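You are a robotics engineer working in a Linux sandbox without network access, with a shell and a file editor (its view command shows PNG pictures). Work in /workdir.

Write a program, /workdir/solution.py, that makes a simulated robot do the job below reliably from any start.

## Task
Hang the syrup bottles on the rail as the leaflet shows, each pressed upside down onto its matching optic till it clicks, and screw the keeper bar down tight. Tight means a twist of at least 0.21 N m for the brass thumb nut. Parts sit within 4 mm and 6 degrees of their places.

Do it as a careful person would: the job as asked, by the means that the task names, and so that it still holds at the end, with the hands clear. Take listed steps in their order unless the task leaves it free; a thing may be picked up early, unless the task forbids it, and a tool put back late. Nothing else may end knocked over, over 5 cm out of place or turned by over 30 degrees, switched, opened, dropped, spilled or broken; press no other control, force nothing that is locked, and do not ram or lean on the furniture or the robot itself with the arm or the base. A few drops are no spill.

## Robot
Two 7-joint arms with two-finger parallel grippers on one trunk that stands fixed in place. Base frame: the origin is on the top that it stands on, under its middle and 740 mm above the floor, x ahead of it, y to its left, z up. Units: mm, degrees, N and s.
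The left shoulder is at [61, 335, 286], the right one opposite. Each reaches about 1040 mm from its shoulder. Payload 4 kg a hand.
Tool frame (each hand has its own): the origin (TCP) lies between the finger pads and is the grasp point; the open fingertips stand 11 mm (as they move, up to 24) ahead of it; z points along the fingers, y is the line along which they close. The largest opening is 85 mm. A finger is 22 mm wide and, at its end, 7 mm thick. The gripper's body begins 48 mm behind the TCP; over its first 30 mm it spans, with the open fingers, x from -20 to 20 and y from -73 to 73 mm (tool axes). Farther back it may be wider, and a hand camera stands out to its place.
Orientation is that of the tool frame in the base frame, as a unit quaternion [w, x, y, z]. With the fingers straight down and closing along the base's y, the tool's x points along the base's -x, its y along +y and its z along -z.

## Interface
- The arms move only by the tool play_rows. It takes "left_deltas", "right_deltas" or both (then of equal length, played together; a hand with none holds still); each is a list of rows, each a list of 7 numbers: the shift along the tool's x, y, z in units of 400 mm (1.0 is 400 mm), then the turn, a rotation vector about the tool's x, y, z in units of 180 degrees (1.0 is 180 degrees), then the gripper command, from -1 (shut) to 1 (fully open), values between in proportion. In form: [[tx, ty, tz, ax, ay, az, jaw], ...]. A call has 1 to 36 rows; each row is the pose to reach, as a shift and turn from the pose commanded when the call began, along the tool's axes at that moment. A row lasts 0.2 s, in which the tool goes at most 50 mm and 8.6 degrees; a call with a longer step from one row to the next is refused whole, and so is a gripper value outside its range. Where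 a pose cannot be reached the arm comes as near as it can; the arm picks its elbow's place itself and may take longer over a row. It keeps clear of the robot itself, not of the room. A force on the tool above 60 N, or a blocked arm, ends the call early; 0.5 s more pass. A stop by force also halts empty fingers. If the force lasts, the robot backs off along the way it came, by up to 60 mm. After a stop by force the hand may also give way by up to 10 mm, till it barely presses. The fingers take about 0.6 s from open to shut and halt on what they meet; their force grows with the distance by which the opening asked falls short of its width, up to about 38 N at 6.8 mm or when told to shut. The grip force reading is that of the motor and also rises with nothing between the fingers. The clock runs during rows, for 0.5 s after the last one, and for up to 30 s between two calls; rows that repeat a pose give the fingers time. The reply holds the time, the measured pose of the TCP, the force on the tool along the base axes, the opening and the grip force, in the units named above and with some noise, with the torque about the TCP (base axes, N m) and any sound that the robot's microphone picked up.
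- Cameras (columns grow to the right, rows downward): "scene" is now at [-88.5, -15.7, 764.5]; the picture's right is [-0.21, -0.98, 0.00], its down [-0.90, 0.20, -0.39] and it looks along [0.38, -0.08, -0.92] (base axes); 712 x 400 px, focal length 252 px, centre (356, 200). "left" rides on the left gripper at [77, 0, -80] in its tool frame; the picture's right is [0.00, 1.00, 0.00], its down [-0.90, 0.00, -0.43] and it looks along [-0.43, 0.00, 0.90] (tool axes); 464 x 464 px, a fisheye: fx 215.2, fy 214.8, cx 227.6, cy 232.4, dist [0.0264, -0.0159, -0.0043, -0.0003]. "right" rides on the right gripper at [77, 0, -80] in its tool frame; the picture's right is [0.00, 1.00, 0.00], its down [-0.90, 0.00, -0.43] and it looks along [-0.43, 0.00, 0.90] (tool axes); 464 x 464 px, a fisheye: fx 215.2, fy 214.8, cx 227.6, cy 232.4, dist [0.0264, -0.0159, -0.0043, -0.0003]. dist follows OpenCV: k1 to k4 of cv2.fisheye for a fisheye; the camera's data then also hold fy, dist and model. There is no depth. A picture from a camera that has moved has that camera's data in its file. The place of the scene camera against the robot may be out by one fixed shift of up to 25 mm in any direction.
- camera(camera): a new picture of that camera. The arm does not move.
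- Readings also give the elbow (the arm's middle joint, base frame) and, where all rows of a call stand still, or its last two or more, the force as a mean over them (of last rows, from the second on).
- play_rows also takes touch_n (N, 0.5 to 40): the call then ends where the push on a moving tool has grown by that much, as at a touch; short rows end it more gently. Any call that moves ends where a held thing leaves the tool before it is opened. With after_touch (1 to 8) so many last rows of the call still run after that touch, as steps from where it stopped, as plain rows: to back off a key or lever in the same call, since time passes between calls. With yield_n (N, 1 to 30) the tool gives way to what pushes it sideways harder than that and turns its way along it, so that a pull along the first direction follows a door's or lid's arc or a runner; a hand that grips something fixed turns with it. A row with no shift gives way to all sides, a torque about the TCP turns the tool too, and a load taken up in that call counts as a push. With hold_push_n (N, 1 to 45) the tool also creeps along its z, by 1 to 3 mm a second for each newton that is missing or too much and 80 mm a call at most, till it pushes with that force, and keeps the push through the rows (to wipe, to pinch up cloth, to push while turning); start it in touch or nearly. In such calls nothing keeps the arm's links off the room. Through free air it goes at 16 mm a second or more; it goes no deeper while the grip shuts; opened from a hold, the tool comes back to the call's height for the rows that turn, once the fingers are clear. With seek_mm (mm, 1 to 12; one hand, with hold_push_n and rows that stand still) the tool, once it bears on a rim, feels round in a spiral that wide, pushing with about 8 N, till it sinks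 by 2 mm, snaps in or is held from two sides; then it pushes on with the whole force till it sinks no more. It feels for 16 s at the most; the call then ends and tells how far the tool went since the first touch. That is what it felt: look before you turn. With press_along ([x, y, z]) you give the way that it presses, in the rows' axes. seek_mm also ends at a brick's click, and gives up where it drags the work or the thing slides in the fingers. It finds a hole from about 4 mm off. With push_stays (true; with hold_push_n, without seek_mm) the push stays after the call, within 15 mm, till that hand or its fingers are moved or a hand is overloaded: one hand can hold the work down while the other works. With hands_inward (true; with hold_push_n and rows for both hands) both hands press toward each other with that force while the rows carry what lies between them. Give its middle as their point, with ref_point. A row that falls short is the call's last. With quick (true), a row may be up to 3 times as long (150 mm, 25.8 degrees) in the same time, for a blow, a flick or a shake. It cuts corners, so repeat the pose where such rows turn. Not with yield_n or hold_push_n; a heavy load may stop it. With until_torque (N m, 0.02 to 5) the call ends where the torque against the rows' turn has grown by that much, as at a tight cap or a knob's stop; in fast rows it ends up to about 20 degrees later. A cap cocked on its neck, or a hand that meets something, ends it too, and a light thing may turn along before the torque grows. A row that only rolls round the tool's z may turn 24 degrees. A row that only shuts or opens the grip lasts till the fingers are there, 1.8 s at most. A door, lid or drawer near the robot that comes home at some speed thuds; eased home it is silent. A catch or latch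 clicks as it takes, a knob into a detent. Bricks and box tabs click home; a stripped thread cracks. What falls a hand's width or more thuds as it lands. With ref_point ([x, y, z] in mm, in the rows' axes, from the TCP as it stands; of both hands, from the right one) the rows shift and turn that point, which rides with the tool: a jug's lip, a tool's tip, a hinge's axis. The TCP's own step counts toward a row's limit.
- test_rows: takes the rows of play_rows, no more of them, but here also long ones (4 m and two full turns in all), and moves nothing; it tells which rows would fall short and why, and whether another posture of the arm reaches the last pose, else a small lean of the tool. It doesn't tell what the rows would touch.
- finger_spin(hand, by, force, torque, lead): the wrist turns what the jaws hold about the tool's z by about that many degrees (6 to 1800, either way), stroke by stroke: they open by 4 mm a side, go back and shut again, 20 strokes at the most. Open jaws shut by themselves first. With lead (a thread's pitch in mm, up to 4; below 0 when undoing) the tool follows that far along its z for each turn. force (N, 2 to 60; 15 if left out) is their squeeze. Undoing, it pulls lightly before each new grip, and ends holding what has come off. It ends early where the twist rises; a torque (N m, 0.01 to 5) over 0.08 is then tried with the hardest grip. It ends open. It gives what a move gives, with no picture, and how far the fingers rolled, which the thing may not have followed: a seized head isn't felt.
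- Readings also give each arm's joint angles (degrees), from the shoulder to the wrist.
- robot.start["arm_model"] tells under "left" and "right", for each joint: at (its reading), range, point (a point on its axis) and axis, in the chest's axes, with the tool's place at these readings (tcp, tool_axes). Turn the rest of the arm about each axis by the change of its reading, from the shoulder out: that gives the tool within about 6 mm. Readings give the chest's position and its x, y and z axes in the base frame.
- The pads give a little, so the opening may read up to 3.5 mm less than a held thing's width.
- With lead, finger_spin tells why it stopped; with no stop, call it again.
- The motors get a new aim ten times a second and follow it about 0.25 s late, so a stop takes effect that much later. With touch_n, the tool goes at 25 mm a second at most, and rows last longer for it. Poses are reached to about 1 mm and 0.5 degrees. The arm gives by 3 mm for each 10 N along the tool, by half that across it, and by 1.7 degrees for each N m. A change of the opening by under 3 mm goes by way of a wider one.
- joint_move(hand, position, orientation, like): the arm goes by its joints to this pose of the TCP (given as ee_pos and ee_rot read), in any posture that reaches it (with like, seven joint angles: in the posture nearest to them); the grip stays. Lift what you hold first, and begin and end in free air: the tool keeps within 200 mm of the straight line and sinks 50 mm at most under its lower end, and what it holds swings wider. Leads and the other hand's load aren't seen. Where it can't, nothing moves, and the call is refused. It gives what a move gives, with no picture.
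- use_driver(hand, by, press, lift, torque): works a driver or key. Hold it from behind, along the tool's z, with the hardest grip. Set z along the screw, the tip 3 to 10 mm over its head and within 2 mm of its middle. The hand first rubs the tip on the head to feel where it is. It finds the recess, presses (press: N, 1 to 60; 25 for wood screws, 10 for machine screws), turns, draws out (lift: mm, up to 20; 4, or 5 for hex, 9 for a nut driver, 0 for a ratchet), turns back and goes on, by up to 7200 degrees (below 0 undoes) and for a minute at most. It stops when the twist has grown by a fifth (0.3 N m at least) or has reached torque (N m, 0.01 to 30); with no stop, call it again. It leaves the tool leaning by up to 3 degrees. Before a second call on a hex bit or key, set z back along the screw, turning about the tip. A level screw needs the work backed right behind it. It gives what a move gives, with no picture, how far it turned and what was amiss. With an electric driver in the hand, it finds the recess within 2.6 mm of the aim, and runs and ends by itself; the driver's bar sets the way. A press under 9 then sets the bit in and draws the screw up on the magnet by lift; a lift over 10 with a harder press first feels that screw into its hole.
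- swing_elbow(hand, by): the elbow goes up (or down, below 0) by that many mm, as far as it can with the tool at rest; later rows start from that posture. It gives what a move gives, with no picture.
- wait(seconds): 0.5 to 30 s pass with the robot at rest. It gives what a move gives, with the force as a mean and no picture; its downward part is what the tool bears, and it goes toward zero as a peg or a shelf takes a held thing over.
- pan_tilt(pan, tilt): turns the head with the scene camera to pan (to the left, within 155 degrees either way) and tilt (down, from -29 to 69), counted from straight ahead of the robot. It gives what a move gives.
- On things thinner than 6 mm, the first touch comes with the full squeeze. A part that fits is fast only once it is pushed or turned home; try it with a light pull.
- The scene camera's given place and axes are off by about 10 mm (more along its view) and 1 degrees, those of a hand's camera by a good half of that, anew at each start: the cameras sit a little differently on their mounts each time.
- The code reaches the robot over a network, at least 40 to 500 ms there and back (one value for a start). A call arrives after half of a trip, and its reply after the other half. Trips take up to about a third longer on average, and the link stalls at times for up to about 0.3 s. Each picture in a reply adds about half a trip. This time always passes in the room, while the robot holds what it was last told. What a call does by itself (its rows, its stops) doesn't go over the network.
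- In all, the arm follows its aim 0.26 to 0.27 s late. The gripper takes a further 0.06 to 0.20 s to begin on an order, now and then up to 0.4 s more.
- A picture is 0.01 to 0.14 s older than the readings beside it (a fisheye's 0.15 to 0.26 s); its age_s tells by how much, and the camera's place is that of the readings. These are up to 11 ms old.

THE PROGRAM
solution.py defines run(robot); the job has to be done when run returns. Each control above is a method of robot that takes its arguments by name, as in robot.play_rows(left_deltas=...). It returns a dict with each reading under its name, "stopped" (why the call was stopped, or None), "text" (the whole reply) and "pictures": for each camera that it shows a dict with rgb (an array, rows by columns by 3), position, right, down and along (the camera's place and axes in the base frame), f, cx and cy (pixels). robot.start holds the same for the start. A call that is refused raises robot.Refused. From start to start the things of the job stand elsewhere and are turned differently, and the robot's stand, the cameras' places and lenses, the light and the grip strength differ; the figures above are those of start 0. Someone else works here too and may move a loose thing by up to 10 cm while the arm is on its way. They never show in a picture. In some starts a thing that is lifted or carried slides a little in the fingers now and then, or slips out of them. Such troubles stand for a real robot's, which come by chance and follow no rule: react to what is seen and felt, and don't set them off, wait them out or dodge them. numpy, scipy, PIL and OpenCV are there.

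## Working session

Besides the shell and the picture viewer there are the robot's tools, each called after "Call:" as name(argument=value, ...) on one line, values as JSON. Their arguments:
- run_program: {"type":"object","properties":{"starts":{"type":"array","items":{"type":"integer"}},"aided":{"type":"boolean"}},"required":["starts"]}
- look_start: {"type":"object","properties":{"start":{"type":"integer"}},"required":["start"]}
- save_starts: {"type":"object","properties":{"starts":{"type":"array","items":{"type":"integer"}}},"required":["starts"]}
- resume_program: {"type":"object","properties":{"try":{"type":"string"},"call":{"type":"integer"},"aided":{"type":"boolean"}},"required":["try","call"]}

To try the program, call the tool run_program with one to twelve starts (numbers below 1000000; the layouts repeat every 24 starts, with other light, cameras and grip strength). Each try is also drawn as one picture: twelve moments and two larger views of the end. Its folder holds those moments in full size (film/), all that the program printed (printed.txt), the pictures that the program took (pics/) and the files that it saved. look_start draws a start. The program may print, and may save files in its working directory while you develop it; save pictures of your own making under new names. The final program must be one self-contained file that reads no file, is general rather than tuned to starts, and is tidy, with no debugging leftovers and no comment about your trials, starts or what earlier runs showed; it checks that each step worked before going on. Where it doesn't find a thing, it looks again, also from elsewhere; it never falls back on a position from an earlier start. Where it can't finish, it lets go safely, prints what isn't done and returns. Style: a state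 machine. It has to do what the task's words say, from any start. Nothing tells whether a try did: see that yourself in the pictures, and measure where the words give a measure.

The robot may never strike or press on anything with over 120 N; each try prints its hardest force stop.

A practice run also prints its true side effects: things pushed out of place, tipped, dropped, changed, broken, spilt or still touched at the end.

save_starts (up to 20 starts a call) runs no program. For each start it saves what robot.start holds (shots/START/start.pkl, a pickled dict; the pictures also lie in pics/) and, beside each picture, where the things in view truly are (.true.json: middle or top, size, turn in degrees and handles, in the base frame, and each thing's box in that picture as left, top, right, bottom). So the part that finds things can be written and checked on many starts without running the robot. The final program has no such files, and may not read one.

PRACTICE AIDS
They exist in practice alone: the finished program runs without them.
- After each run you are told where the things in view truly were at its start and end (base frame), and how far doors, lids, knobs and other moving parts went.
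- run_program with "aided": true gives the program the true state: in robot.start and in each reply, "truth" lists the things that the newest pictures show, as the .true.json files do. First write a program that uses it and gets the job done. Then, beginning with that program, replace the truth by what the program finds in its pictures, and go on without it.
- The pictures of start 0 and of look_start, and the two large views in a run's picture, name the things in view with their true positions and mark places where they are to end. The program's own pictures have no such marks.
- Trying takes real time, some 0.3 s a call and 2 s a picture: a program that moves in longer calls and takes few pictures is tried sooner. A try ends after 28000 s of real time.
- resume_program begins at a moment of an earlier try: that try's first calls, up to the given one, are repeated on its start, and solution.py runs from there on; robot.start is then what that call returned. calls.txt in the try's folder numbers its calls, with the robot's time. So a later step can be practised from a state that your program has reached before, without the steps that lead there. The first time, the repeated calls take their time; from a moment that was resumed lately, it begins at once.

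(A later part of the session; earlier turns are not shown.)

```bash
cd /workdir; cat > tru.py <<'E'
import json,glob,numpy as np
def truth(s):
    out=[]
    for c in ('scene','left','right'):
        for t in json.load(open(f'/workdir/shots/{s}/pics/000_{c}.true.json'))['things']:
            if not any(o['name']==t['name'] and o['centre']==t['centre'] for o in out): out.append(t)
    return out
E
python3 -c "
from tru import *
import pickle
for s in range(24):
    T=truth(s)
    d=pickle.load(open(f'shots/{s}/start.pkl','rb'))
    print(s,len(T), d['left_ee_pos'],d['right_ee_pos'],d['chest position'])
    print('   ', '; '.join(f\"{t['name'].replace(' syrup','').replace('brass thumb ','').replace('rail ','').replace('spacer ','')} {t['centre'][0]:.0f},{t['centre'][1]:.0f},{t['centre'][2]:.0f} y{t['yaw']:.0f}\" for t in sorted(T,key=lambda t:t['name'].split()[-1]+t['name'])))
print({(t['name'],tuple(t['size']),t['tilt'],tuple(t.keys())) for s in range(24) for t in truth(s)})
"
```

```text
0 14 [344.9, 150.2, 411.7] [361.4, -104.6, 381.6] [0.1, -0.0, 285.9]
    keeper bar 339,-95,16 y92; green bottle 216,202,75 y-112; red bottle 197,312,75 y-127; yellow bottle 240,95,75 y-71; bracket 246,-11,21 y49; bracket 359,-473,21 y-17; bracket 11,-229,21 y-31; nut 21,151,9 y150; nut 234,-138,9 y43; green optic 297,-400,52 y-175; red optic 61,-439,52 y-72; yellow optic 238,-279,52 y-122; sleeve 396,17,23 y-89; sleeve 298,242,23 y-108
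1 14 [452.8, -81.0, 382.7] [308.3, -447.4, 463.6] [0.1, -0.1, 285.8]
    keeper bar 423,-210,16 y87; green bottle 141,40,75 y-113; red bottle 183,176,75 y-115; yellow bottle 287,39,75 y-115; bracket 168,-548,21 y-133; bracket 279,-195,21 y-74; bracket 345,-238,21 y-26; nut 306,-42,9 y35; nut 61,-133,9 y161; green optic 391,-507,52 y29; red optic 293,-640,52 y-89; yellow optic 297,-426,52 y-92; sleeve 368,53,23 y-40; sleeve 435,107,23 y157
2 14 [459.0, -26.1, 432.3] [252.9, -278.4, 476.4] [0.2, 0.1, 285.9]
    keeper bar 397,-284,16 y93; green bottle 241,4,75 y-121; red bottle 258,168,75 y-88; yellow bottle 333,-39,75 y-88; bracket 254,-657,21 y61; bracket 263,-185,21 y-87; bracket 332,-141,21 y-164; nut 286,-292,9 y-143; nut 353,51,9 y-170; green optic 286,-566,52 y98; red optic 368,-622,52 y97; yellow optic 241,-467,52 y-49; sleeve 270,-122,23 y-156; sleeve 291,107,23 y-127
3 14 [376.2, -9.1, 475.3] [375.2, -535.0, 379.7] [0.1, 0.0, 285.8]
    keeper bar 374,-269,16 y89; green bottle 178,77,75 y-91; red bottle 193,199,75 y-125; yellow bottle 317,-41,75 y-78; bracket 306,-395,21 y75; bracket 112,-568,21 y-152; bracket 128,-497,21 y-34; nut 408,119,9 y-34; nut 399,-57,9 y-70; green optic 264,-307,52 y140; red optic 388,-532,52 y-45; yellow optic 259,-472,52 y66; sleeve 303,-212,23 y-57; sleeve 325,157,23 y-157
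4 14 [369.7, -71.0, 379.8] [362.6, -449.3, 382.8] [-0.0, 0.1, 285.9]
    keeper bar 390,-85,11 y90; green bottle 25,157,75 y-111; red bottle 279,297,75 y-112; yellow bottle 334,190,75 y-78; bracket 348,-428,21 y-131; bracket 367,-353,21 y-109; bracket 240,-28,21 y-130; nut 294,-120,9 y21; nut 260,207,9 y-100; green optic 167,-370,52 y72; red optic 278,-355,52 y9; yellow optic 151,-597,52 y-100; sleeve 266,57,23 y-52; sleeve 46,233,23 y46
5 14 [457.6, -44.6, 426.4] [392.0, -434.2, 434.7] [0.1, -0.2, 285.7]
    keeper bar 400,-240,16 y90; green bottle 127,62,75 y-96; red bottle 337,140,75 y-60; yellow bottle 289,-52,75 y-60; bracket 275,-408,21 y-102; bracket 415,-499,21 y-52; bracket 213,-474,21 y98; nut 449,-231,9 y114; nut 338,-262,9 y17; green optic 320,-519,52 y175; red optic 338,-693,52 y-98; yellow optic 183,-585,52 y-44; sleeve 275,-195,23 y148; sleeve 196,-33,23 y-41
6 14 [455.2, -63.6, 384.0] [379.4, -499.4, 404.5] [0.0, -0.1, 285.8]
    keeper bar 417,-247,16 y88; green bottle 165,43,75 y-86; red bottle 321,130,75 y-74; yellow bottle 382,-16,75 y-68; bracket 292,-302,21 y173; bracket 379,-472,21 y-52; bracket 233,46,21 y151; nut 248,125,9 y74; nut 313,-184,9 y113; green optic 300,-455,52 y34; red optic 229,-672,52 y178; yellow optic 253,-580,52 y-94; sleeve 259,-134,23 y-39; sleeve 330,-380,23 y-95
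7 14 [453.8, -75.5, 348.2] [348.8, -539.0, 372.8] [0.0, 0.1, 285.8]
    keeper bar 400,-240,16 y90; green bottle 145,-10,75 y-90; red bottle 284,183,75 y-95; yellow bottle 302,-104,75 y-128; bracket 414,-603,21 y176; bracket 324,-534,21 y-156; bracket 324,-271,21 y-3; nut 358,-2,9 y-77; nut 396,125,9 y172; green optic 263,-417,52 y-106; red optic 129,-635,52 y-134; yellow optic 173,-543,52 y-153; sleeve 346,-406,23 y-104; sleeve 324,-350,23 y149
8 14 [370.2, -66.6, 415.4] [443.8, -513.7, 348.2] [0.0, 0.0, 285.8]
    keeper bar 424,-239,16 y92; green bottle 156,5,75 y-113; red bottle 262,180,75 y-57; yellow bottle 414,-1,75 y-90; bracket 348,-641,21 y30; bracket 280,-315,21 y-160; bracket 307,-217,21 y100; nut 323,-66,9 y39; nut 307,-130,9 y-90; green optic 324,-483,52 y55; red optic 413,-474,52 y89; yellow optic 213,-571,52 y-169; sleeve 284,77,23 y-171; sleeve 324,-388,23 y37
9 15 [459.9, -10.0, 373.9] [171.7, -661.8, 373.9] [0.1, -0.0, 285.7]
    keeper bar 364,-338,12 y87; green bottle 311,-91,75 y-61; red bottle 374,139,75 y-117; yellow bottle 372,0,75 y-56; bracket 220,-499,21 y19; bracket 435,-508,21 y137; bracket 306,-183,21 y43; leaflet 19,-638,133 y109; nut 276,-324,9 y165; nut 273,24,9 y113; green optic 403,-690,52 y50; red optic 357,-569,52 y-170; yellow optic 221,-587,52 y-178; sleeve 96,-49,23 y-178; sleeve 266,104,23 y-59
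10 14 [455.1, -66.4, 400.5] [368.3, -511.5, 383.2] [0.2, -0.2, 285.7]
    keeper bar 419,-269,16 y88; green bottle 127,13,75 y-76; red bottle 319,152,75 y-107; yellow bottle 334,-47,75 y-70; bracket 303,-581,21 y-47; bracket 334,-185,21 y-59; bracket 420,-535,21 y126; nut 104,105,9 y21; nut 221,105,9 y2; green optic 314,-278,52 y72; red optic 108,-530,52 y24; yellow optic 334,-503,52 y83; sleeve 292,-112,23 y64; sleeve 297,21,23 y49
11 14 [459.2, -22.4, 386.7] [383.9, -559.2, 391.3] [0.0, -0.2, 285.7]
    keeper bar 399,-271,16 y90; green bottle 100,60,75 y-108; red bottle 380,140,75 y-98; yellow bottle 285,-2,75 y-88; bracket 414,-573,21 y-145; bracket 298,-314,21 y-53; bracket 297,-222,21 y90; nut 415,-28,9 y73; nut 304,-141,9 y-115; green optic 287,-576,52 y-77; red optic 201,-549,52 y32; yellow optic 317,-454,52 y3; sleeve 146,164,23 y-144; sleeve 345,5,23 y21
12 14 [459.1, -23.6, 407.8] [298.9, -453.8, 456.9] [0.0, -0.1, 285.9]
    keeper bar 424,-237,16 y90; green bottle 189,-6,75 y-96; red bottle 390,118,75 y-90; yellow bottle 297,69,75 y-74; bracket 363,-426,21 y-90; bracket 335,-218,21 y-121; bracket 290,-303,21 y-39; nut 323,-113,9 y-38; nut 40,132,9 y173; green optic 376,-537,52 y-136; red optic 354,-646,52 y-89; yellow optic 161,-559,52 y166; sleeve 350,-43,23 y138; sleeve 176,100,23 y125
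13 14 [369.9, -68.4, 394.1] [317.8, -440.9, 470.7] [-0.1, 0.0, 285.9]
    keeper bar 400,-240,16 y90; green bottle 179,30,75 y-94; red bottle 306,131,75 y-115; yellow bottle 279,19,75 y-82; bracket 210,-506,21 y75; bracket 291,-52,21 y-29; bracket 303,-276,21 y-38; nut 348,14,9 y72; nut 76,-126,9 y12; green optic 390,-563,52 y-133; red optic 183,-736,52 y-151; yellow optic 308,-487,52 y13; sleeve 279,-122,23 y169; sleeve 450,-187,23 y33
14 14 [373.6, -44.5, 442.9] [418.4, -467.0, 376.2] [0.1, 0.1, 285.9]
    keeper bar 426,-210,16 y86; green bottle 205,33,75 y-93; red bottle 187,189,75 y-58; yellow bottle 344,53,75 y-85; bracket 222,-664,21 y-103; bracket 382,-533,21 y139; bracket 295,-159,21 y-167; nut 87,56,9 y25; nut 430,47,9 y-37; green optic 309,-414,52 y-93; red optic 332,-636,52 y129; yellow optic 249,-509,52 y173; sleeve 225,-39,23 y-66; sleeve 168,-36,23 y148
15 14 [373.9, -41.2, 456.0] [255.5, -276.0, 469.9] [-0.1, -0.1, 285.9]
    keeper bar 417,-245,16 y90; green bottle 104,54,75 y-59; red bottle 289,27,75 y-78; yellow bottle 328,-53,75 y-113; bracket 238,-604,21 y-165; bracket 322,-237,21 y79; bracket 53,-449,21 y-17; nut 62,-110,9 y-157; nut 311,-146,9 y80; green optic 333,-370,52 y41; red optic 385,-657,52 y-103; yellow optic 248,-521,52 y-34; sleeve 209,133,23 y-33; sleeve 273,162,23 y160
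16 14 [371.6, -58.8, 478.2] [428.8, -484.8, 371.3] [0.0, 0.1, 285.7]
    keeper bar 420,-271,16 y86; green bottle 144,54,75 y-90; red bottle 316,96,75 y-106; yellow bottle 359,-13,75 y-94; bracket 245,-696,21 y99; bracket 268,-499,21 y42; bracket 347,-337,21 y-80; nut 249,-6,9 y-47; nut 306,-103,9 y63; green optic 340,-530,52 y-178; red optic 399,-633,52 y-146; yellow optic 182,-544,52 y18; sleeve 361,-244,23 y95; sleeve 290,-254,23 y-39
17 14 [375.7, -20.0, 440.1] [432.0, -531.4, 380.6] [0.0, -0.0, 285.8]
    keeper bar 415,-271,16 y95; green bottle 143,63,75 y-109; red bottle 286,59,75 y-94; yellow bottle 358,0,75 y-85; bracket 271,-464,21 y-146; bracket 326,-193,21 y139; bracket 261,-208,21 y24; nut 332,-329,9 y-59; nut 81,-50,9 y-173; green optic 233,-541,52 y7; red optic 390,-643,52 y176; yellow optic 109,-666,52 y49; sleeve 429,15,23 y20; sleeve 234,-10,23 y164
18 14 [453.3, -76.7, 348.1] [333.4, -429.1, 427.3] [-0.0, 0.1, 285.7]
    keeper bar 403,-241,16 y94; green bottle 137,66,75 y-113; red bottle 293,128,75 y-104; yellow bottle 319,-31,75 y-72; bracket 196,-620,21 y-133; bracket 396,-542,21 y101; bracket 274,-103,21 y135; nut 410,96,9 y-143; nut 333,-202,9 y-67; green optic 326,-434,52 y28; red optic 349,-638,52 y57; yellow optic 329,-338,52 y-8; sleeve 251,-321,23 y154; sleeve 269,-252,23 y-84
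19 14 [458.9, -28.9, 410.3] [307.3, -448.4, 427.4] [0.2, -0.1, 285.9]
    keeper bar 400,-240,16 y90; green bottle 90,44,75 y-110; red bottle 232,179,75 y-51; yellow bottle 338,46,75 y-118; bracket 292,-384,21 y-142; bracket 246,-497,21 y-175; bracket 326,-110,21 y-23; nut 327,-316,9 y-4; nut 338,-37,9 y15; green optic 411,-498,52 y104; red optic 382,-625,52 y-27; yellow optic 172,-504,52 y-31; sleeve 140,-29,23 y-124; sleeve 400,143,23 y-147
20 14 [453.5, -75.9, 348.3] [320.6, -438.8, 462.3] [0.2, -0.1, 285.8]
    keeper bar 388,-247,16 y94; green bottle 274,61,75 y-72; red bottle 327,176,75 y-82; yellow bottle 305,-108,75 y-58; bracket 369,-475,21 y20; bracket 279,-528,21 y75; bracket 431,-476,21 y-69; nut 167,165,9 y-60; nut 79,-38,9 y-156; green optic 182,-516,52 y-173; red optic 251,-696,52 y-103; yellow optic 218,-600,52 y10; sleeve 427,-5,23 y170; sleeve 417,138,23 y86
21 14 [374.8, -33.3, 459.1] [300.6, -452.6, 461.2] [-0.1, 0.0, 285.8]
    keeper bar 409,-203,16 y90; green bottle 126,41,75 y-98; red bottle 326,117,75 y-106; yellow bottle 311,1,75 y-64; bracket 312,-209,21 y-8; bracket 292,-320,21 y-4; bracket 317,-500,21 y20; nut 317,-409,9 y-126; nut 348,-301,9 y-100; green optic 182,-498,52 y145; red optic 219,-605,52 y-25; yellow optic 367,-611,52 y-117; sleeve 458,-244,23 y71; sleeve 421,77,23 y178
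22 14 [337.0, 167.4, 397.9] [331.7, -177.4, 455.7] [-0.1, 0.1, 285.8]
    keeper bar 440,4,11 y90; green bottle 147,221,75 y-99; red bottle 379,348,75 y-57; yellow bottle 335,246,75 y-74; bracket 376,-438,21 y-56; bracket 140,-395,21 y42; bracket 316,72,21 y171; nut 290,131,9 y-150; nut 57,208,9 y-135; green optic 290,-229,52 y-103; red optic 267,-434,52 y164; yellow optic 340,-332,52 y-67; sleeve 187,322,23 y49; sleeve 409,206,23 y86
23 14 [458.1, -39.0, 420.9] [315.1, -334.7, 402.2] [0.1, 0.1, 286.0]
    keeper bar 422,-207,16 y90; green bottle 187,73,75 y-77; red bottle 309,96,75 y-71; yellow bottle 346,-19,75 y-84; bracket 359,-525,21 y-92; bracket 217,-499,21 y170; bracket 278,-18,21 y153; nut 424,34,9 y-43; nut 335,-92,9 y92; green optic 369,-654,52 y68; red optic 278,-630,52 y-34; yellow optic 294,-423,52 y-172; sleeve 277,-281,23 y145; sleeve 233,144,23 y5
{('spacer sleeve', (22.0, 21.0, 45.0), 0, ('name', 'centre', 'size', 'yaw', 'tilt', 'foot_top_z', 'box')), ('brass thumb nut', (32.0, 30.0, 18.0), 0, ('name', 'centre', 'size', 'yaw', 'tilt', 'foot_top_z')), ('keeper bar', (344.0, 30.0, 8.0), 30, ('name', 'centre', 'size', 'yaw', 'tilt', 'foot_top_z', 'box')), ('spacer sleeve', (22.0, 21.0, 45.0), 0, ('name', 'centre', 'size', 'yaw', 'tilt', 'foot_top_z')), ('yellow optic', (45.0, 61.0, 103.0), 0, ('name', 'centre', 'size', 'yaw', 'tilt', 'foot_top_z')), ('keeper bar', (344.0, 30.0, 8.0), 0, ('name', 'centre', 'size', 'yaw', 'tilt', 'foot_top_z', 'box')), ('keeper bar', (344.0, 30.0, 8.0), 36, ('name', 'centre', 'size', 'yaw', 'tilt', 'foot_top_z', 'box')), ('leaflet', (420.0, 193.0, 265.0), 0, ('name', 'centre', 'size', 'yaw', 'tilt', 'foot_top_z', 'box')), ('red optic', (45.0, 61.0, 103.0), 0, ('name', 'centre', 'size', 'yaw', 'tilt', 'foot_top_z')), ('red syrup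 bottle', (50.0, 50.0, 150.0), 180, ('name', 'centre', 'size', 'yaw', 'tilt', 'foot_top_z', 'box')), ('yellow syrup bottle', (50.0, 50.0, 150.0), 180, ('name', 'centre', 'size', 'yaw', 'tilt', 'foot_top_z', 'box')), ('rail bracket', (34.0, 37.0, 42.0), 0, ('name', 'centre', 'size', 'yaw', 'tilt', 'foot_top_z', 'box')), ('red optic', (45.0, 61.0, 103.0), 0, ('name', 'centre', 'size', 'yaw', 'tilt', 'foot_top_z', 'box')), ('brass thumb nut', (32.0, 30.0, 18.0), 0, ('name', 'centre', 'size', 'yaw', 'tilt', 'foot_top_z', 'box')), ('green syrup bottle', (50.0, 50.0, 150.0), 180, ('name', 'centre', 'size', 'yaw', 'tilt', 'foot_top_z', 'box')), ('rail bracket', (34.0, 37.0, 42.0), 0, ('name', 'centre', 'size', 'yaw', 'tilt', 'foot_top_z')), ('yellow optic', (45.0, 61.0, 103.0), 0, ('name', 'centre', 'size', 'yaw', 'tilt', 'foot_top_z', 'box')), ('green optic', (45.0, 61.0, 103.0), 0, ('name', 'centre', 'size', 'yaw', 'tilt', 'foot_top_z', 'box'))}
```

```bash
cd /workdir; python3 -c "
import cv2,numpy as np
ims=[cv2.imread(f'shots/{i}/pics/000_scene.png') for i in range(12,24)]
cv2.imwrite('v/a.png',np.vstack([np.hstack(ims[i*3:i*3+3]) for i in range(4)]))
"
```

```text
(no output)
```

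View /workdir/v/a.png

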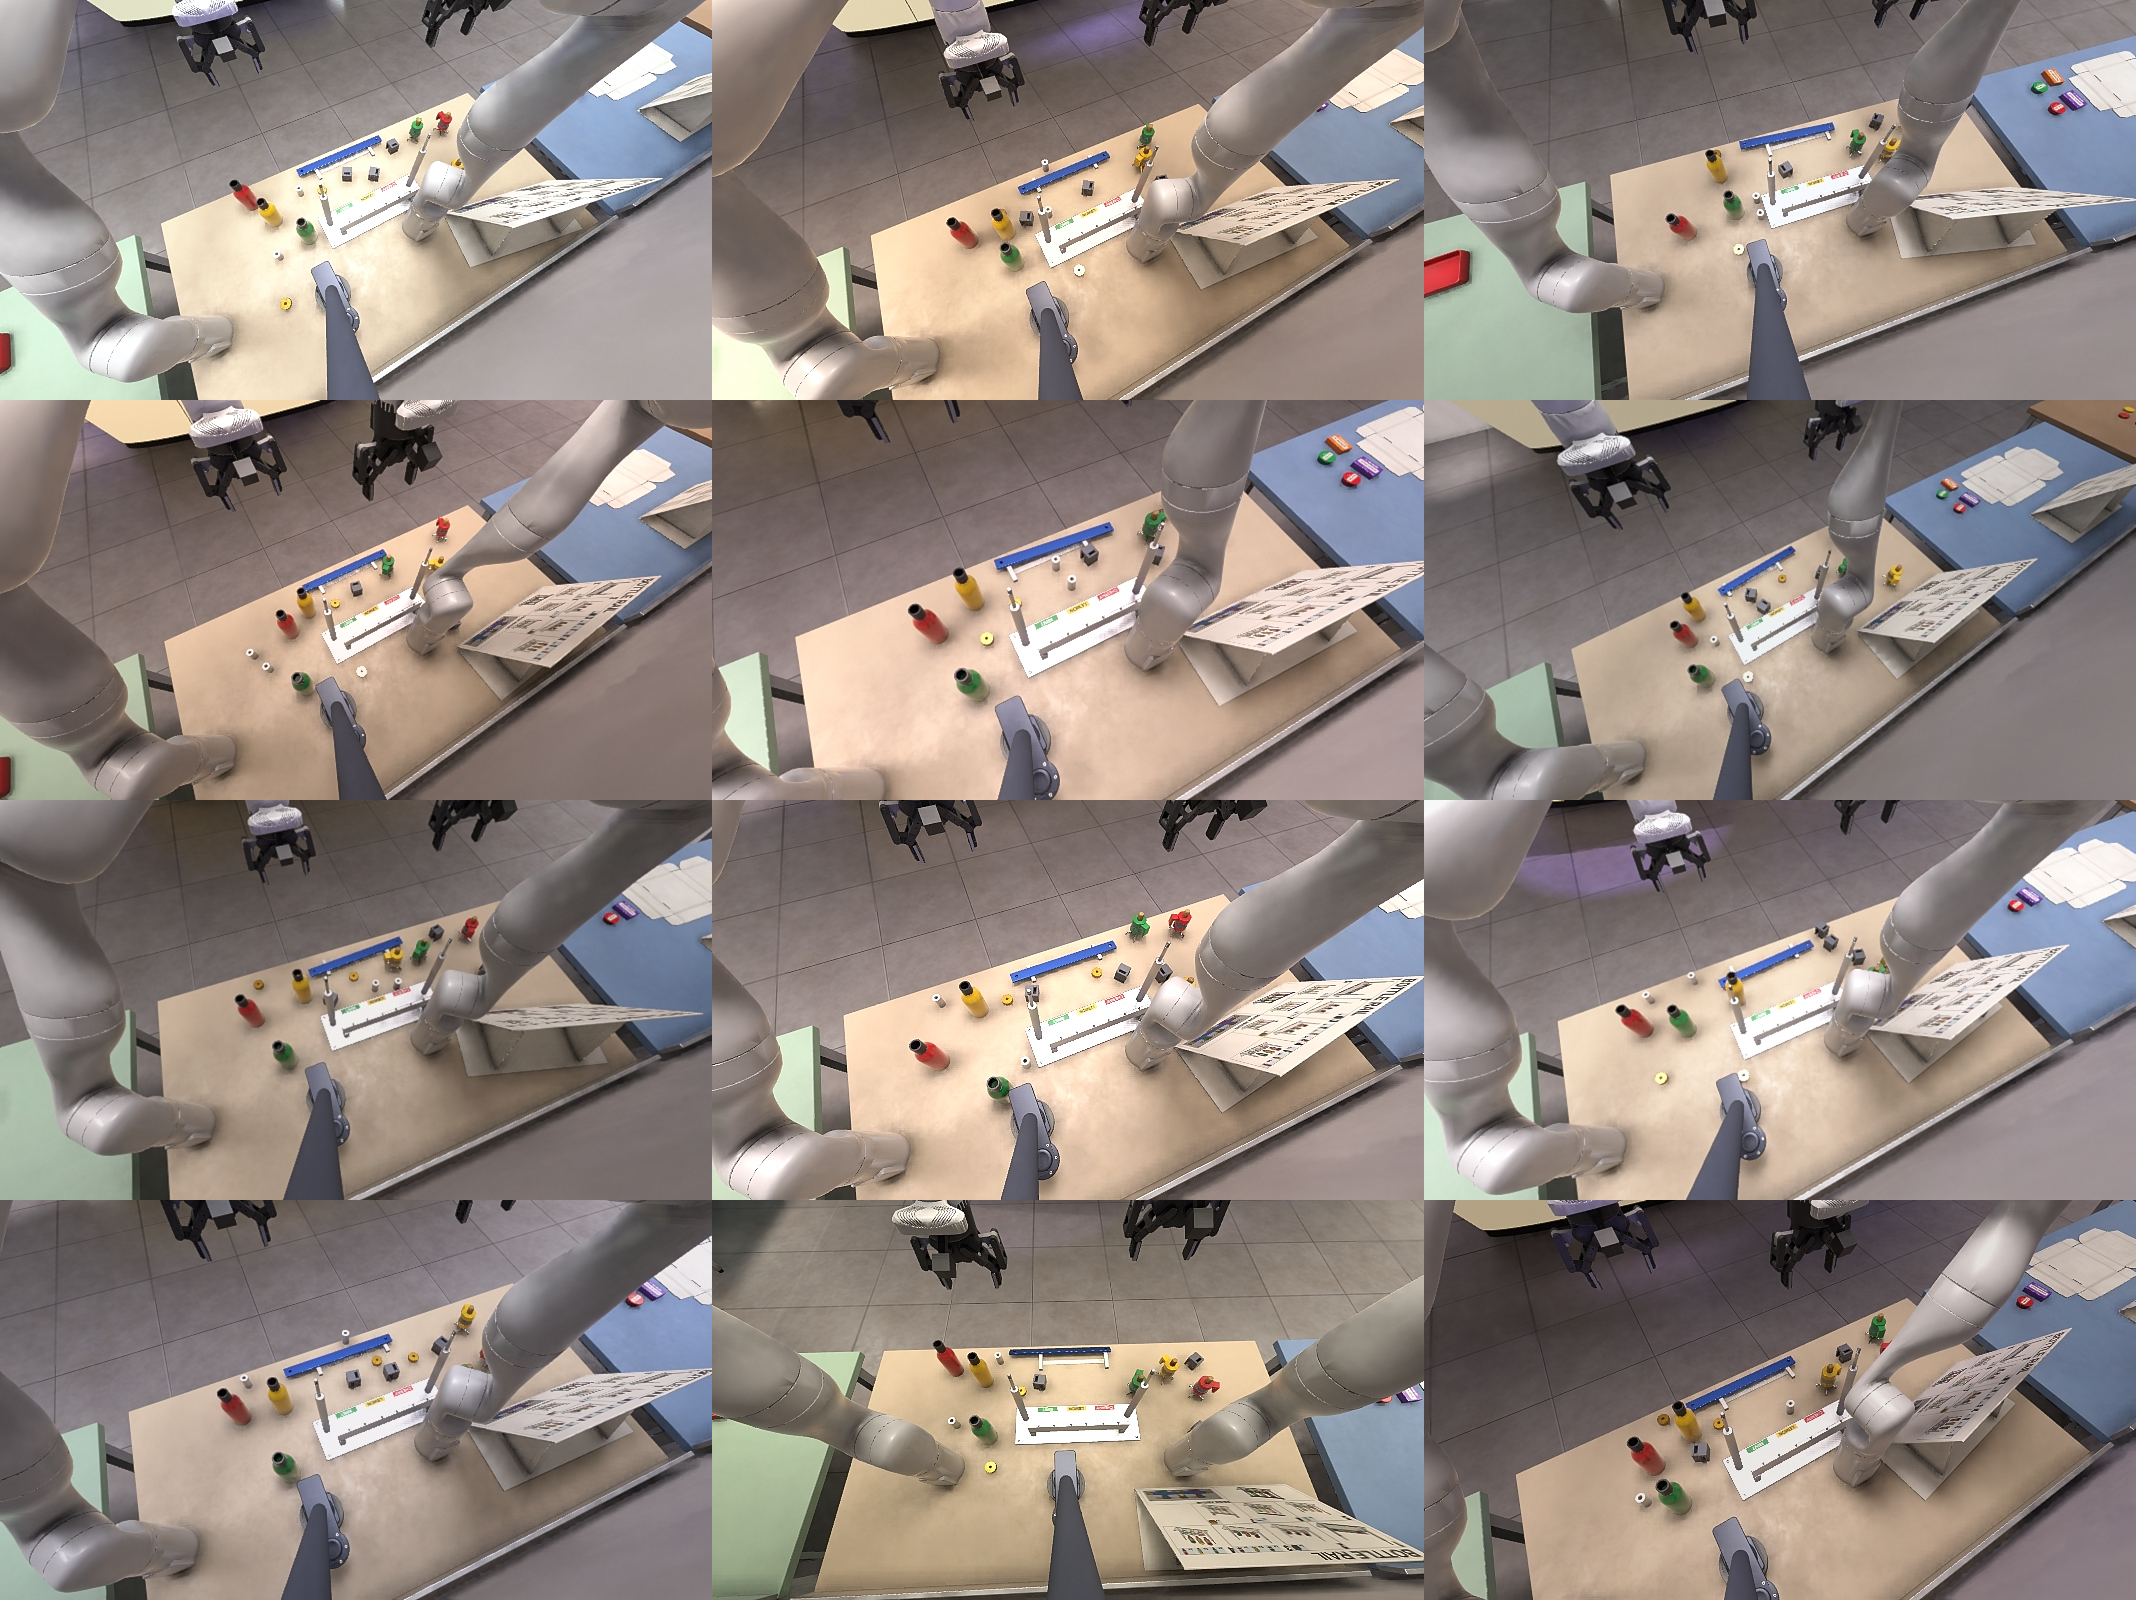

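```bash
cd /workdir; mkdir -p dev; cat > dev/lib0.py <<'E'
import numpy as np, cv2, pickle, time
from scipy.spatial.transform import Rotation as Rot
def unit(v):
    v=np.asarray(v,float); return v/np.linalg.norm(v)
def q2R(q): return Rot.from_quat([q[1],q[2],q[3],q[0]]).as_matrix()
def R2q(R):
    x,y,z,w=Rot.from_matrix(R).as_quat(); return [float(w),float(x),float(y),float(z)]
def rv(axis,deg): return Rot.from_rotvec(unit(axis)*np.radians(deg)).as_matrix()
def frame(z,x):
    z=unit(z); x=np.asarray(x,float); x=unit(x-z*(x@z)); return np.column_stack([x,np.cross(z,x),z])
def down(az): return frame([0,0,-1],[np.cos(np.radians(az)),np.sin(np.radians(az)),0])
CAMP=np.array([77.,0,-80]); CAMR=np.column_stack([[0,1,0],[-0.9024,0,-0.4308],[-0.4308,0,0.9024]])
def cam_pose(pos,target,up=(0,0,1)):
    a=unit(np.array(target,float)-pos); r=unit(np.cross(a,up)); d=np.cross(a,r)
    R=np.column_stack([r,d,a])@CAMR.T
    R=Rot.from_matrix(R).as_matrix()
    return np.array(pos,float)-R@CAMP,R
class Kin:
    def __init__(s,m,chest):
        s.at=np.array(m['at']); s.pt=np.array(m['point'])+chest; s.ax=np.array([unit(a) for a in m['axis']])
        s.tcp=np.array(m['tcp'])+chest; s.R=Rot.from_matrix(np.array(m['tool_axes']).T).as_matrix(); s.lim=np.array(m['range'])
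    def fk(s,q):
        R=np.eye(3); t=np.zeros(3); P=[];A=[]
        for i in range(7):
            P.append(R@s.pt[i]+t); A.append(R@s.ax[i])
            Ri=Rot.from_rotvec(s.ax[i]*np.radians(q[i]-s.at[i])).as_matrix()
            t=t+R@(s.pt[i]-Ri@s.pt[i]); R=R@Ri
        return R@s.tcp+t,R@s.R,np.array(P),np.array(A)
    def ik(s,p,R,q0,it=60):
        q=np.array(q0,float)
        for _ in range(it):
            pp,RR,P,A=s.fk(q)
            e=np.r_[(p-pp)/300,Rot.from_matrix(R@RR.T).as_rotvec()]
            if np.abs(e).max()<1e-4: return q
            J=np.vstack([np.cross(A,pp-P).T/300,A.T])
            dq=J.T@np.linalg.solve(J@J.T+1e-3*np.eye(6),e)
            dq*=min(1,0.4/np.abs(dq).max())
            q=np.clip(q+np.degrees(dq),s.lim[:,0]+2,s.lim[:,1]-2)
        return None
    def sols(s,p,R,n=40,seed=0):
        rg=np.random.default_rng(seed); out=[]
        for _ in range(n):
            q=s.ik(p,R,rg.uniform(s.lim[:,0],s.lim[:,1])*0.8)
            if q is not None: out.append(q)
        return out
class Bot:
    def __init__(s,robot):
        s.r=robot; s.last=robot.start; s.jaw={'left':1.,'right':1.}; s.n=0; s.verbose=True
    def pose(s,h): return np.array(s.last[h+'_ee_pos']),q2R(s.last[h+'_ee_rot'])
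    def call(s,name,**k):
        r=getattr(s.r,name)(**k); 
        if 'left_ee_pos' in r: s.last=r
        s.n+=1
        return r
    def show(s,h,tag=''):
        l=s.last; print(s.n,tag,h,'t',l['time'],'p',l[h+'_ee_pos'],'q',l[h+'_joint angles'],'F',l[h+'_ft_force'],'T',l[h+'_wrist_torque'],'w',l[h+'_gripper_width'],l[h+'_finger_force'],'elb',l[h+'_elbow'],'stop',l['stopped'])
    def move(s,h,p=None,R=None,jaw=None,step=40,astep=7.5,hold=0,**k):
        p0,R0=s.pose(h)
        p=p0 if p is None else np.array(p,float); R=R0 if R is None else R
        if jaw is not None: s.jaw[h]=jaw
        d=R0.T@(p-p0); w=Rot.from_matrix(R0.T@R).as_rotvec()
        n=int(max(1,np.ceil(np.linalg.norm(d)/step),np.ceil(np.degrees(np.linalg.norm(w))/astep)))
        m=min(n,36-hold)
        rows=[[*map(float,d*(i/n)/400),*map(float,w*(i/n)/np.pi),s.jaw[h]] for i in range(1,m+1)]
        rows+=[rows[-1]]*hold
        r=s.call('play_rows',**{h+'_deltas':rows},**k)
        if s.verbose: s.show(h,'move')
        if m<n and not r['stopped']: return s.move(h,p,R,None,step,astep,hold,**k)
        return r
    def jm(s,h,p,R,like=None):
        k={} if like is None else {'like':[float(a) for a in like]}
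        try:
            r=s.call('joint_move',hand=h,position=[float(a) for a in p],orientation=R2q(R),**k); s.show(h,'jm'); return True
        except s.r.Refused as e:
            print('refused',h,p,e); return False
    def pic(s,c):
        r=s.call('camera',camera=c); return r['pictures'][c]
E
cat > dev/e1.py <<'E'
def run(robot):
    b=Bot(robot)
    r=b.move('right',[330,-400,400]); print(r['text']); print(r.keys(), r['pictures'].keys())
    for pos,tg in [([260,-560,380],[-120,-420,130]),([130,-520,330],[-130,-450,170]),([60,-540,300],[-140,-520,200]),([40,-540,200],[-100,-520,80])]:
        p,R=cam_pose(np.array(pos,float),tg)
        print(p,R)
        if b.jm('right',p,R):
            b.call('wait',seconds=0.5)
            b.pic('right')
    print(b.last['text'])
E
cat dev/lib0.py dev/e1.py > solution.py
python3 -c "
import pickle,numpy as np,json
d=pickle.load(open('shots/22/start.pkl','rb'))
p=d['pictures']['scene']
def atz(u,v,z):
    r=p['along']+p['right']*(u-p['cx'])/p['f']+p['down']*(v-p['cy'])/p['f']; return (p['position']+r*(z-p['position'][2])/r[2]).round(0)
print(atz(424,289,0),atz(578,283,0),atz(470,366,265))
from dev.lib0 import *
k=Kin(d['arm_model']['right'],np.array(d['chest position']))
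for pos,tg in [([260,-560,380],[-120,-420,130]),([130,-520,330],[-130,-450,170]),([60,-540,300],[-140,-520,200]),([40,-540,200],[-100,-520,80])]:
    p,R=cam_pose(np.array(pos,float),tg); print(p.round(),R[:,2].round(2))
    for q in k.sols(p,R,12): print('  ',q.round(),k.fk(q)[2][[3,5]].round().tolist())
"
```

```text
[ -19. -193.    0.] [ -25. -621.    0.] [-163. -184.  265.]
[ 193. -535.  295.] [-0.93  0.34 -0.11]
   [ 166.  -56. -136.   89.   16.  115. -135.] [[405.0, -402.0, 517.0], [482.0, -642.0, 328.0]]
   [  -6.   61.   57.   91.   11.  113. -125.] [[428.0, -375.0, 485.0], [482.0, -642.0, 328.0]]
   [  -4.  106.  124.   91.  170. -115.  123.] [[461.0, -374.0, 164.0], [482.0, -642.0, 328.0]]
[  60. -501.  246.] [-0.96  0.26 -0.09]
   [ 160.  -51. -146.  117.   22.   89. -150.] [[376.0, -427.0, 547.0], [357.0, -581.0, 274.0]]
   [  -0.   65.   63.  119.   10.   83. -124.] [[445.0, -340.0, 456.0], [357.0, -581.0, 274.0]]
   [-55.  49. -21. 117.  27. 106. 173.] [[236.0, -593.0, 564.0], [357.0, -581.0, 274.0]]
   [-55.  49. -21. 117.  27. 106. 173.] [[236.0, -593.0, 564.0], [357.0, -581.0, 274.0]]
   [ -2. 121. 125. 119. -20.  94. -47.] [[417.0, -355.0, 63.0], [357.0, -581.0, 274.0]]
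   [-55.  49. -21. 117.  27. 106. 173.] [[236.0, -593.0, 564.0], [357.0, -581.0, 274.0]]
   [ -40.   46.    0.  118.   25.   99. -173.] [[289.0, -530.0, 577.0], [357.0, -581.0, 274.0]]
   [ -25.   48.   22.  119.   22.   93. -159.] [[342.0, -466.0, 566.0], [357.0, -581.0, 274.0]]
   [ -0. 119. 122. 119. 161. -93. 130.] [[425.0, -346.0, 77.0], [357.0, -581.0, 274.0]]
[ -18. -532.  222.] [-0.99  0.1  -0.02]
   [ 152.  -56. -150.  128.   37.   73. -161.] [[380.0, -479.0, 516.0], [290.0, -563.0, 227.0]]
   [  -2.   77.   66.  130.   11.   59. -121.] [[471.0, -353.0, 375.0], [290.0, -563.0, 227.0]]
   [ -31.   54.   20.  129. -144.  -78.   12.] [[351.0, -510.0, 530.0], [290.0, -563.0, 227.0]]
   [-53.  54. -10. 128.  41.  93. 173.] [[258.0, -603.0, 537.0], [290.0, -563.0, 227.0]]
   [  -9.   66.   51.  130. -158.  -63.   40.] [[441.0, -401.0, 449.0], [290.0, -563.0, 227.0]]
   [-57.  54. -16. 128.  42.  96. 170.] [[240.0, -620.0, 532.0], [290.0, -563.0, 227.0]]
   [ -36.   53.   12.  129.   38.   82. -173.] [[329.0, -534.0, 537.0], [290.0, -563.0, 227.0]]
   [ -30.   54.   21.  129.   36.   78. -168.] [[353.0, -508.0, 530.0], [290.0, -563.0, 227.0]]
   [-78.  66. -45. 128.  41. 115. 147.] [[134.0, -706.0, 460.0], [290.0, -563.0, 227.0]]
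   [  2. 124. 111. 130. 150. -74. 128.] [[406.0, -334.0, 46.0], [290.0, -563.0, 227.0]]
[ -17. -532.  105.] [-0.96  0.14 -0.26]
   [ 151.  -64. -150.  126.   28.   55. -159.] [[400.0, -501.0, 465.0], [279.0, -574.0, 184.0]]
   [  -3.   88.   67.  128.  -18.   53. -103.] [[480.0, -358.0, 292.0], [279.0, -574.0, 184.0]]
   [ -25.   65.   31.  127. -157.  -55.   23.] [[404.0, -496.0, 462.0], [279.0, -574.0, 184.0]]
   [-51.  60.  -4. 126.  43.  72. 173.] [[285.0, -617.0, 496.0], [279.0, -574.0, 184.0]]
   [ -27.   64.   28.  127. -154.  -56.   20.] [[395.0, -507.0, 469.0], [279.0, -574.0, 184.0]]
   [  -6.   81.   59.  128.   -8.   51. -116.] [[473.0, -385.0, 343.0], [279.0, -574.0, 184.0]]
   [ -37.   61.   15.  127.   34.   62. -173.] [[351.0, -556.0, 490.0], [279.0, -574.0, 184.0]]
   [-80.  74. -44. 125.  53. 103. 146.] [[121.0, -728.0, 408.0], [279.0, -574.0, 184.0]]
   [  3. 124. 100. 128. 135. -82. 121.] [[405.0, -322.0, 45.0], [279.0, -574.0, 184.0]]
```

```bash
cd /workdir; cat > dev/e1.py <<'E'
def run(robot):
    b=Bot(robot)
    r=b.move('right',[250,-640,400]); print(r['text']); print(r.keys(), r['pictures'].keys())
    C=np.array([44,-629,133.]); L=np.array([-.33,.945,0]); U=unit([-140*.945,-140*.33,265]); N=np.cross(L,U); N*=np.sign(N[2])
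    for u,v,d,du in [(0,20,260,30),(-120,70,150,30),(0,70,150,30),(110,70,150,30),(110,-50,170,110),(0,-50,170,110),(-120,-50,170,110)]:
        tg=C+L*u+U*v
        p,R=cam_pose(tg+N*d+U*du,tg-U*20,up=(0,0,-1))
        print(p,R)
        b.move('right',p,R,hold=2)
        b.pic('right')
    print(b.last['text'])
E
cat dev/lib0.py dev/e1.py > solution.py
python3 -c "
import pickle,numpy as np,json
d=pickle.load(open('shots/9/start.pkl','rb'))
from dev.lib0 import *
k=Kin(d['arm_model']['right'],np.array(d['chest position']))
q=k.at; print(q)
C=np.array([44,-629,133.]); L=np.array([-.33,.945,0]); U=unit([-140*.945,-140*.33,265]); N=np.cross(L,U); N*=np.sign(N[2])
for u,v,d,du in [(0,20,260,30),(-120,70,150,30),(0,70,150,30),(110,70,150,30),(110,-50,170,110),(0,-50,170,110),(-120,-50,170,110)]:
    tg=C+L*u+U*v
    p,R=cam_pose(tg+N*d+U*du,tg-U*20,up=(0,0,-1))
    q2=k.ik(p,R,q); print(p.round(),R[:,2].round(2),(p-C)@N, (p+R@CAMP).round(), q2)
    if q2 is not None: q=q2
"
```

```text
[ -57.38    4.67   15.77   89.4    -1.27   86.1  -106.81]
[ 141. -595.  260.] [-0.41 -0.14 -0.9 ] 150.31114770856658 [ 239. -561.  299.] None
[  72. -746.  240.] [-0.29 -0.1  -0.95] 39.145917037889916 [ 165. -714.  292.] None
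[  33. -633.  240.] [-0.29 -0.1  -0.95] 39.14591703788993 [ 125. -601.  292.] None
[  -4. -529.  240.] [-0.29 -0.1  -0.95] 39.14591703788989 [  89. -497.  292.] None
[  52. -510.  185.] [ 0.01  0.   -1.  ] 65.23518559318508 [ 123. -485.  266.] None
[  88. -614.  185.] [ 0.01  0.   -1.  ] 65.23518559318508 [ 160. -589.  266.] None
[ 127. -727.  185.] [ 0.01  0.   -1.  ] 65.23518559318508 [ 199. -702.  266.] None
```

```bash
cd /workdir; python3 -c "
import pickle,numpy as np,json
d=pickle.load(open('shots/9/start.pkl','rb'))
from dev.lib0 import *
k=Kin(d['arm_model']['right'],np.array(d['chest position']))
C=np.array([44,-629,133.]); L=np.array([-.33,.945,0]); U=unit([-140*.945,-140*.33,265]); N=np.cross(L,U); N*=np.sign(N[2])
for u,v,d,du in [(0,20,260,30),(-120,70,150,30),(0,70,150,30),(110,70,150,30),(110,-50,170,110),(0,-50,170,110),(-120,-50,170,110)]:
  for up in (1,-1):
    tg=C+L*u+U*v
    p,R=cam_pose(tg+N*d+U*du,tg-U*20,up=(0,0,up))
    S=k.sols(p,R,20); S=[q for q in S if k.fk(q)[2][3][2]>400]
    print(up,p.round(),R[:,2].round(2),round((p-C)@N), (p+R@CAMP).round(), [q.round().tolist() for q in S[:3]])
"
```

```text
1 [ 182. -581.  206.] [-0.92 -0.32 -0.23] 164 [ 239. -561.  299.] [[173.0, -50.0, -155.0, 109.0, 34.0, 84.0, -151.0], [18.0, 68.0, 65.0, 111.0, 9.0, 73.0, -118.0], [-36.0, 51.0, -23.0, 109.0, -136.0, -105.0, 2.0]]
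-1 [ 141. -595.  260.] [-0.41 -0.14 -0.9 ] 150 [ 239. -561.  299.] [[154.0, -6.0, -152.0, 116.0, 24.0, 68.0, 62.0], [61.0, -21.0, 92.0, 119.0, -140.0, -83.0, -146.0], [-35.0, 5.0, 13.0, 117.0, 24.0, 70.0, 57.0]]
1 [ 120. -730.  191.] [-0.88 -0.31 -0.35] 61 [ 165. -714.  292.] [[157.0, -51.0, -145.0, 105.0, 42.0, 66.0, -138.0], [-5.0, 63.0, 63.0, 107.0, 17.0, 55.0, -115.0], [-28.0, 47.0, 21.0, 106.0, -133.0, -73.0, 34.0]]
-1 [  72. -746.  240.] [-0.29 -0.1  -0.95] 39 [ 165. -714.  292.] [[133.0, -22.0, -137.0, 101.0, 3.0, 57.0, 104.0], [54.0, -33.0, 106.0, 104.0, -130.0, -79.0, -124.0], [-43.0, 20.0, 43.0, 103.0, 5.0, 58.0, 100.0]]
1 [  80. -616.  191.] [-0.88 -0.31 -0.35] 61 [ 125. -601.  292.] [[164.0, -44.0, -150.0, 125.0, 44.0, 64.0, -153.0], [13.0, 68.0, 75.0, 127.0, 4.0, 48.0, -105.0], [-31.0, 40.0, 4.0, 126.0, -132.0, -76.0, 13.0]]
-1 [  33. -633.  240.] [-0.29 -0.1  -0.95] 39 [ 125. -601.  292.] [[156.0, -6.0, -118.0, 120.0, 15.0, 54.0, 96.0], [-29.0, 73.0, 136.0, 122.0, -50.0, 96.0, -173.0], [25.0, -24.0, 83.0, 123.0, -136.0, -72.0, -123.0]]
1 [  44. -512.  191.] [-0.88 -0.31 -0.35] 61 [  89. -497.  292.] [[170.0, -39.0, -161.0, 139.0, 39.0, 63.0, -168.0], [29.0, 67.0, 76.0, 141.0, 0.0, 48.0, -108.0], [-45.0, 46.0, -37.0, 139.0, -138.0, -87.0, -19.0]]
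-1 [  -4. -529.  240.] [-0.29 -0.1  -0.95] 39 [  89. -497.  292.] [[156.0, 19.0, -135.0, 134.0, 35.0, 66.0, 71.0], [-13.0, 55.0, 142.0, 136.0, -32.0, 74.0, -173.0], [-4.0, -30.0, 47.0, 136.0, -141.0, -78.0, -128.0]]
1 [ 112. -489.  155.] [-0.73 -0.25 -0.64] 108 [ 123. -485.  266.] [[173.0, -29.0, -162.0, 135.0, 29.0, 59.0, -159.0], [35.0, 65.0, 89.0, 137.0, -18.0, 57.0, -87.0], [-158.0, -43.0, -119.0, 134.0, -173.0, -52.0, 54.0]]
-1 [  52. -510.  185.] [ 0.01  0.   -1.  ] 65 [ 123. -485.  266.] [[19.0, -54.0, 54.0, 140.0, 41.0, 81.0, 32.0], [-19.0, 45.0, 129.0, 140.0, -35.0, 76.0, -173.0], [2.0, -36.0, 61.0, 140.0, -146.0, -64.0, -124.0]]
1 [ 148. -593.  155.] [-0.73 -0.25 -0.64] 108 [ 160. -589.  266.] [[169.0, -37.0, -148.0, 121.0, 29.0, 58.0, -141.0], [18.0, 67.0, 85.0, 124.0, -20.0, 56.0, -83.0], [-64.0, 44.0, -49.0, 121.0, -128.0, -91.0, -2.0]]
-1 [  88. -614.  185.] [ 0.01  0.   -1.  ] 65 [ 160. -589.  266.] [[-31.0, 67.0, 123.0, 126.0, -52.0, 101.0, -173.0], [28.0, -36.0, 86.0, 126.0, -140.0, -63.0, -124.0], [-54.0, 7.0, 35.0, 126.0, -6.0, 49.0, 113.0]]
1 [ 188. -706.  155.] [-0.73 -0.25 -0.64] 108 [ 199. -702.  266.] [[161.0, -46.0, -142.0, 102.0, 24.0, 60.0, -125.0], [-45.0, 41.0, -7.0, 103.0, -133.0, -77.0, 29.0], [-17.0, 44.0, 35.0, 104.0, -155.0, -62.0, 52.0]]
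-1 [ 127. -727.  185.] [ 0.01  0.   -1.  ] 65 [ 199. -702.  266.] [[49.0, -42.0, 103.0, 107.0, -136.0, -69.0, -122.0], [-55.0, 23.0, 35.0, 106.0, -17.0, 56.0, 117.0], [48.0, -51.0, 92.0, 107.0, 52.0, 77.0, 49.0]]
```

```bash
cd /workdir; cat > dev/e1.py <<'E'
def run(robot):
    b=Bot(robot)
    r=b.move('right',[280,-640,400]); print(r['text']); print(r.keys(), r['pictures'].keys())
    C=np.array([44,-629,133.]); L=np.array([-.33,.945,0]); U=unit([-140*.945,-140*.33,265]); N=np.cross(L,U); N*=np.sign(N[2])
    first=True
    for u,v,d,du in [(0,20,260,30),(-120,70,150,30),(0,70,150,30),(110,70,150,30),(110,-50,170,110),(0,-50,170,110),(-120,-50,170,110)]:
        tg=C+L*u+U*v
        p,R=cam_pose(tg+N*d+U*du,tg-U*20)
        if first: b.jm('right',p,R,[-10,55,40,110,22,75,-135]); first=False
        b.move('right',p,R,hold=2)
        b.pic('right')
    print(b.last['text'])
E
cat dev/lib0.py dev/e1.py > solution.py
```

```text
(no output)
```

Call:
run_program(starts=[9], aided=true)

```text
start 9: the program ran to its end; ended at 19 s after 16 calls; force stops 0; side effects: none; picture: runs/004_start9/film.png
truly, at the start (base frame, mm): rail bracket middle [220.0, -499.0, 21.0], turned 19.0 degrees; red optic middle [357.0, -569.0, 52.0], turned -170.0 degrees; rail bracket middle [435.0, -508.0, 21.0], turned 137.0 degrees; yellow optic middle [221.0, -587.0, 52.0], turned -178.0 degrees; rail bracket middle [306.0, -183.0, 21.0], turned 43.0 degrees; green optic middle [403.0, -690.0, 52.0], turned 50.0 degrees; spacer sleeve middle [96.0, -49.0, 23.0], turned -178.0 degrees; spacer sleeve middle [266.0, 104.0, 23.0], turned -59.0 degrees; keeper bar middle [364.0, -338.0, 12.0], turned 87.0 degrees; red syrup bottle middle [374.0, 139.0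, 75.0], turned -117.0 degrees; yellow syrup bottle middle [372.0, 0.0, 75.0], turned -56.0 degrees; green syrup bottle middle [311.0, -91.0, 75.0], turned -61.0 degrees; brass thumb nut middle [276.0, -324.0, 9.0], turned 165.0 degrees; brass thumb nut middle [273.0, 24.0, 9.0], turned 113.0 degrees; leaflet middle [19.0, -638.0, 133.0], turned 109.0 degrees
truly, at the end (base frame, mm): rail bracket middle [220.0, -499.0, 21.0], turned 19.0 degrees; red optic middle [357.0, -569.0, 52.0], turned -170.0 degrees; rail bracket middle [435.0, -508.0, 21.0], turned 137.0 degrees; yellow optic middle [221.0, -587.0, 52.0], turned -178.0 degrees; rail bracket middle [306.0, -183.0, 21.0], turned 43.0 degrees; green optic middle [403.0, -690.0, 52.0], turned 50.0 degrees; spacer sleeve middle [96.0, -49.0, 23.0], turned -178.0 degrees; spacer sleeve middle [266.0, 104.0, 23.0], turned -59.0 degrees; keeper bar middle [364.0, -338.0, 12.0], turned 87.0 degrees; red syrup bottle middle [374.0, 139.0, 75.0], turned -117.0 degrees; yellow syrup bottle middle [372.0, 0.0, 75.0], turned -56.0 degrees; green syrup bottle middle [311.0, -91.0, 75.0], turned -61.0 degrees; brass thumb nut middle [276.0, -324.0, 9.0], turned 165.0 degrees; brass thumb nut middle [273.0, 24.0, 9.0], turned 113.0 degrees; leaflet middle [19.0, -638.0, 133.0], turned 109.0 degrees
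r_force', 'right_joint angles', 'right_elbow', "right joints allow a turn about the tool's z of", 'chest position', 'chest axes', 'head pan, tilt', 'truth', 'pictures']) dict_keys([])
2 jm right t 5.4 p [181.0, -581.0, 206.0] q [6.2, 54.8, 41.3, 110.4, 23.9, 78.7, -140.0] F [0.6, -0.1, -0.2] T [-0.02, 0.03, -0.03] w 85.4 0.1 elb [403.8, -300.1, 524.8] stop None
3 move right t 7.4 p [183.9, -579.6, 204.9] q [6.7, 55.1, 41.1, 110.2, 23.9, 78.8, -140.1] F [-0.9, -0.1, -0.5] T [0.0, 0.01, 0.0] w 85.4 0.0 elb [404.1, -293.6, 524.9] stop None
5 move right t 9.6 p [119.0, -731.4, 192.6] q [-13.6, 54.2, 45.8, 106.9, 33.3, 61.5, -131.3] F [0.3, -1.3, 0.4] T [0.0, 0.0, 0.0] w 85.4 0.1 elb [392.8, -418.4, 527.4] stop None
7 move right t 11.7 p [79.6, -614.9, 189.5] q [-1.3, 48.8, 46.0, 126.6, 32.3, 56.6, -142.0] F [1.1, -0.2, 0.5] T [0.0, -0.01, 0.0] w 85.4 0.0 elb [379.2, -343.6, 558.4] stop None
9 move right t 13.5 p [44.2, -513.9, 192.5] q [11.8, 45.2, 43.9, 140.6, 26.2, 55.2, -150.4] F [0.7, -0.2, 0.1] T [-0.02, -0.01, -0.02] w 85.4 0.0 elb [357.4, -273.9, 578.4] stop None
11 move right t 15.3 p [113.3, -489.2, 154.8] q [12.8, 33.0, 39.7, 136.1, 17.8, 55.4, -147.0] F [0.3, 0.0, 0.3] T [0.0, -0.01, 0.0] w 85.4 0.0 elb [287.3, -285.7, 635.9] stop None
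13 move right t 17.2 p [147.6, -591.9, 155.8] q [-0.8, 38.6, 42.4, 122.9, 21.6, 55.8, -135.2] F [0.2, 0.0, -0.3] T [0.02, -0.04, 0.01] w 85.4 0.0 elb [324.8, -340.0, 614.5] stop None
15 move right t 19.2 p [188.5, -704.7, 155.7] q [-14.0, 46.0, 40.7, 104.0, 21.4, 60.2, -125.1] F [0.0, 0.4, 0.1] T [0.01, 0.0, 0.01] w 85.4 0.1 elb [356.8, -413.5, 576.0] stop None
time: 19.2
left_ee_pos: [460.0, -10.1, 373.9]
left_ee_rot: [0.0, 0.0, 1.0, -0.001]
left_ft_force: [0.0, 0.8, -0.5]
left_mean force: [-0.08, 0.15, -0.29]
left_wrist_torque: [-0.01, 0.02, 0.01]
left_gripper_width: 85.2
left_finger_force: 0.0
left_joint angles: [36.8, 30.6, -7.0, 53.3, 3.6, 96.3, 137.5]
left_elbow: [236.6, 208.2, 648.5]
right_ee_pos: [188.5, -704.7, 155.7]
right_ee_rot: [-0.42, -0.151, 0.892, -0.074]
right_ft_force: [0.0, 0.4, 0.1]
right_mean force: [0.19, -0.43, 0.05]
right_wrist_torque: [0.01, 0.0, 0.01]
right_gripper_width: 85.4
right_finger_force: 0.1
right_joint angles: [-14.0, 46.0, 40.7, 104.0, 21.4, 60.2, -125.1]
right_elbow: [356.8, -413.5, 576.0]
right joints allow a turn about the tool's z of: [140.0, -340.0]
chest position: [0.1, -0.0, 285.7]
chest axes: [[1.0, 0.0, 0.0], [0.0, 1.0, 0.0], [0.0, 0.0, 1.0]]
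head pan, tilt: [-22.3, 60.9]
```

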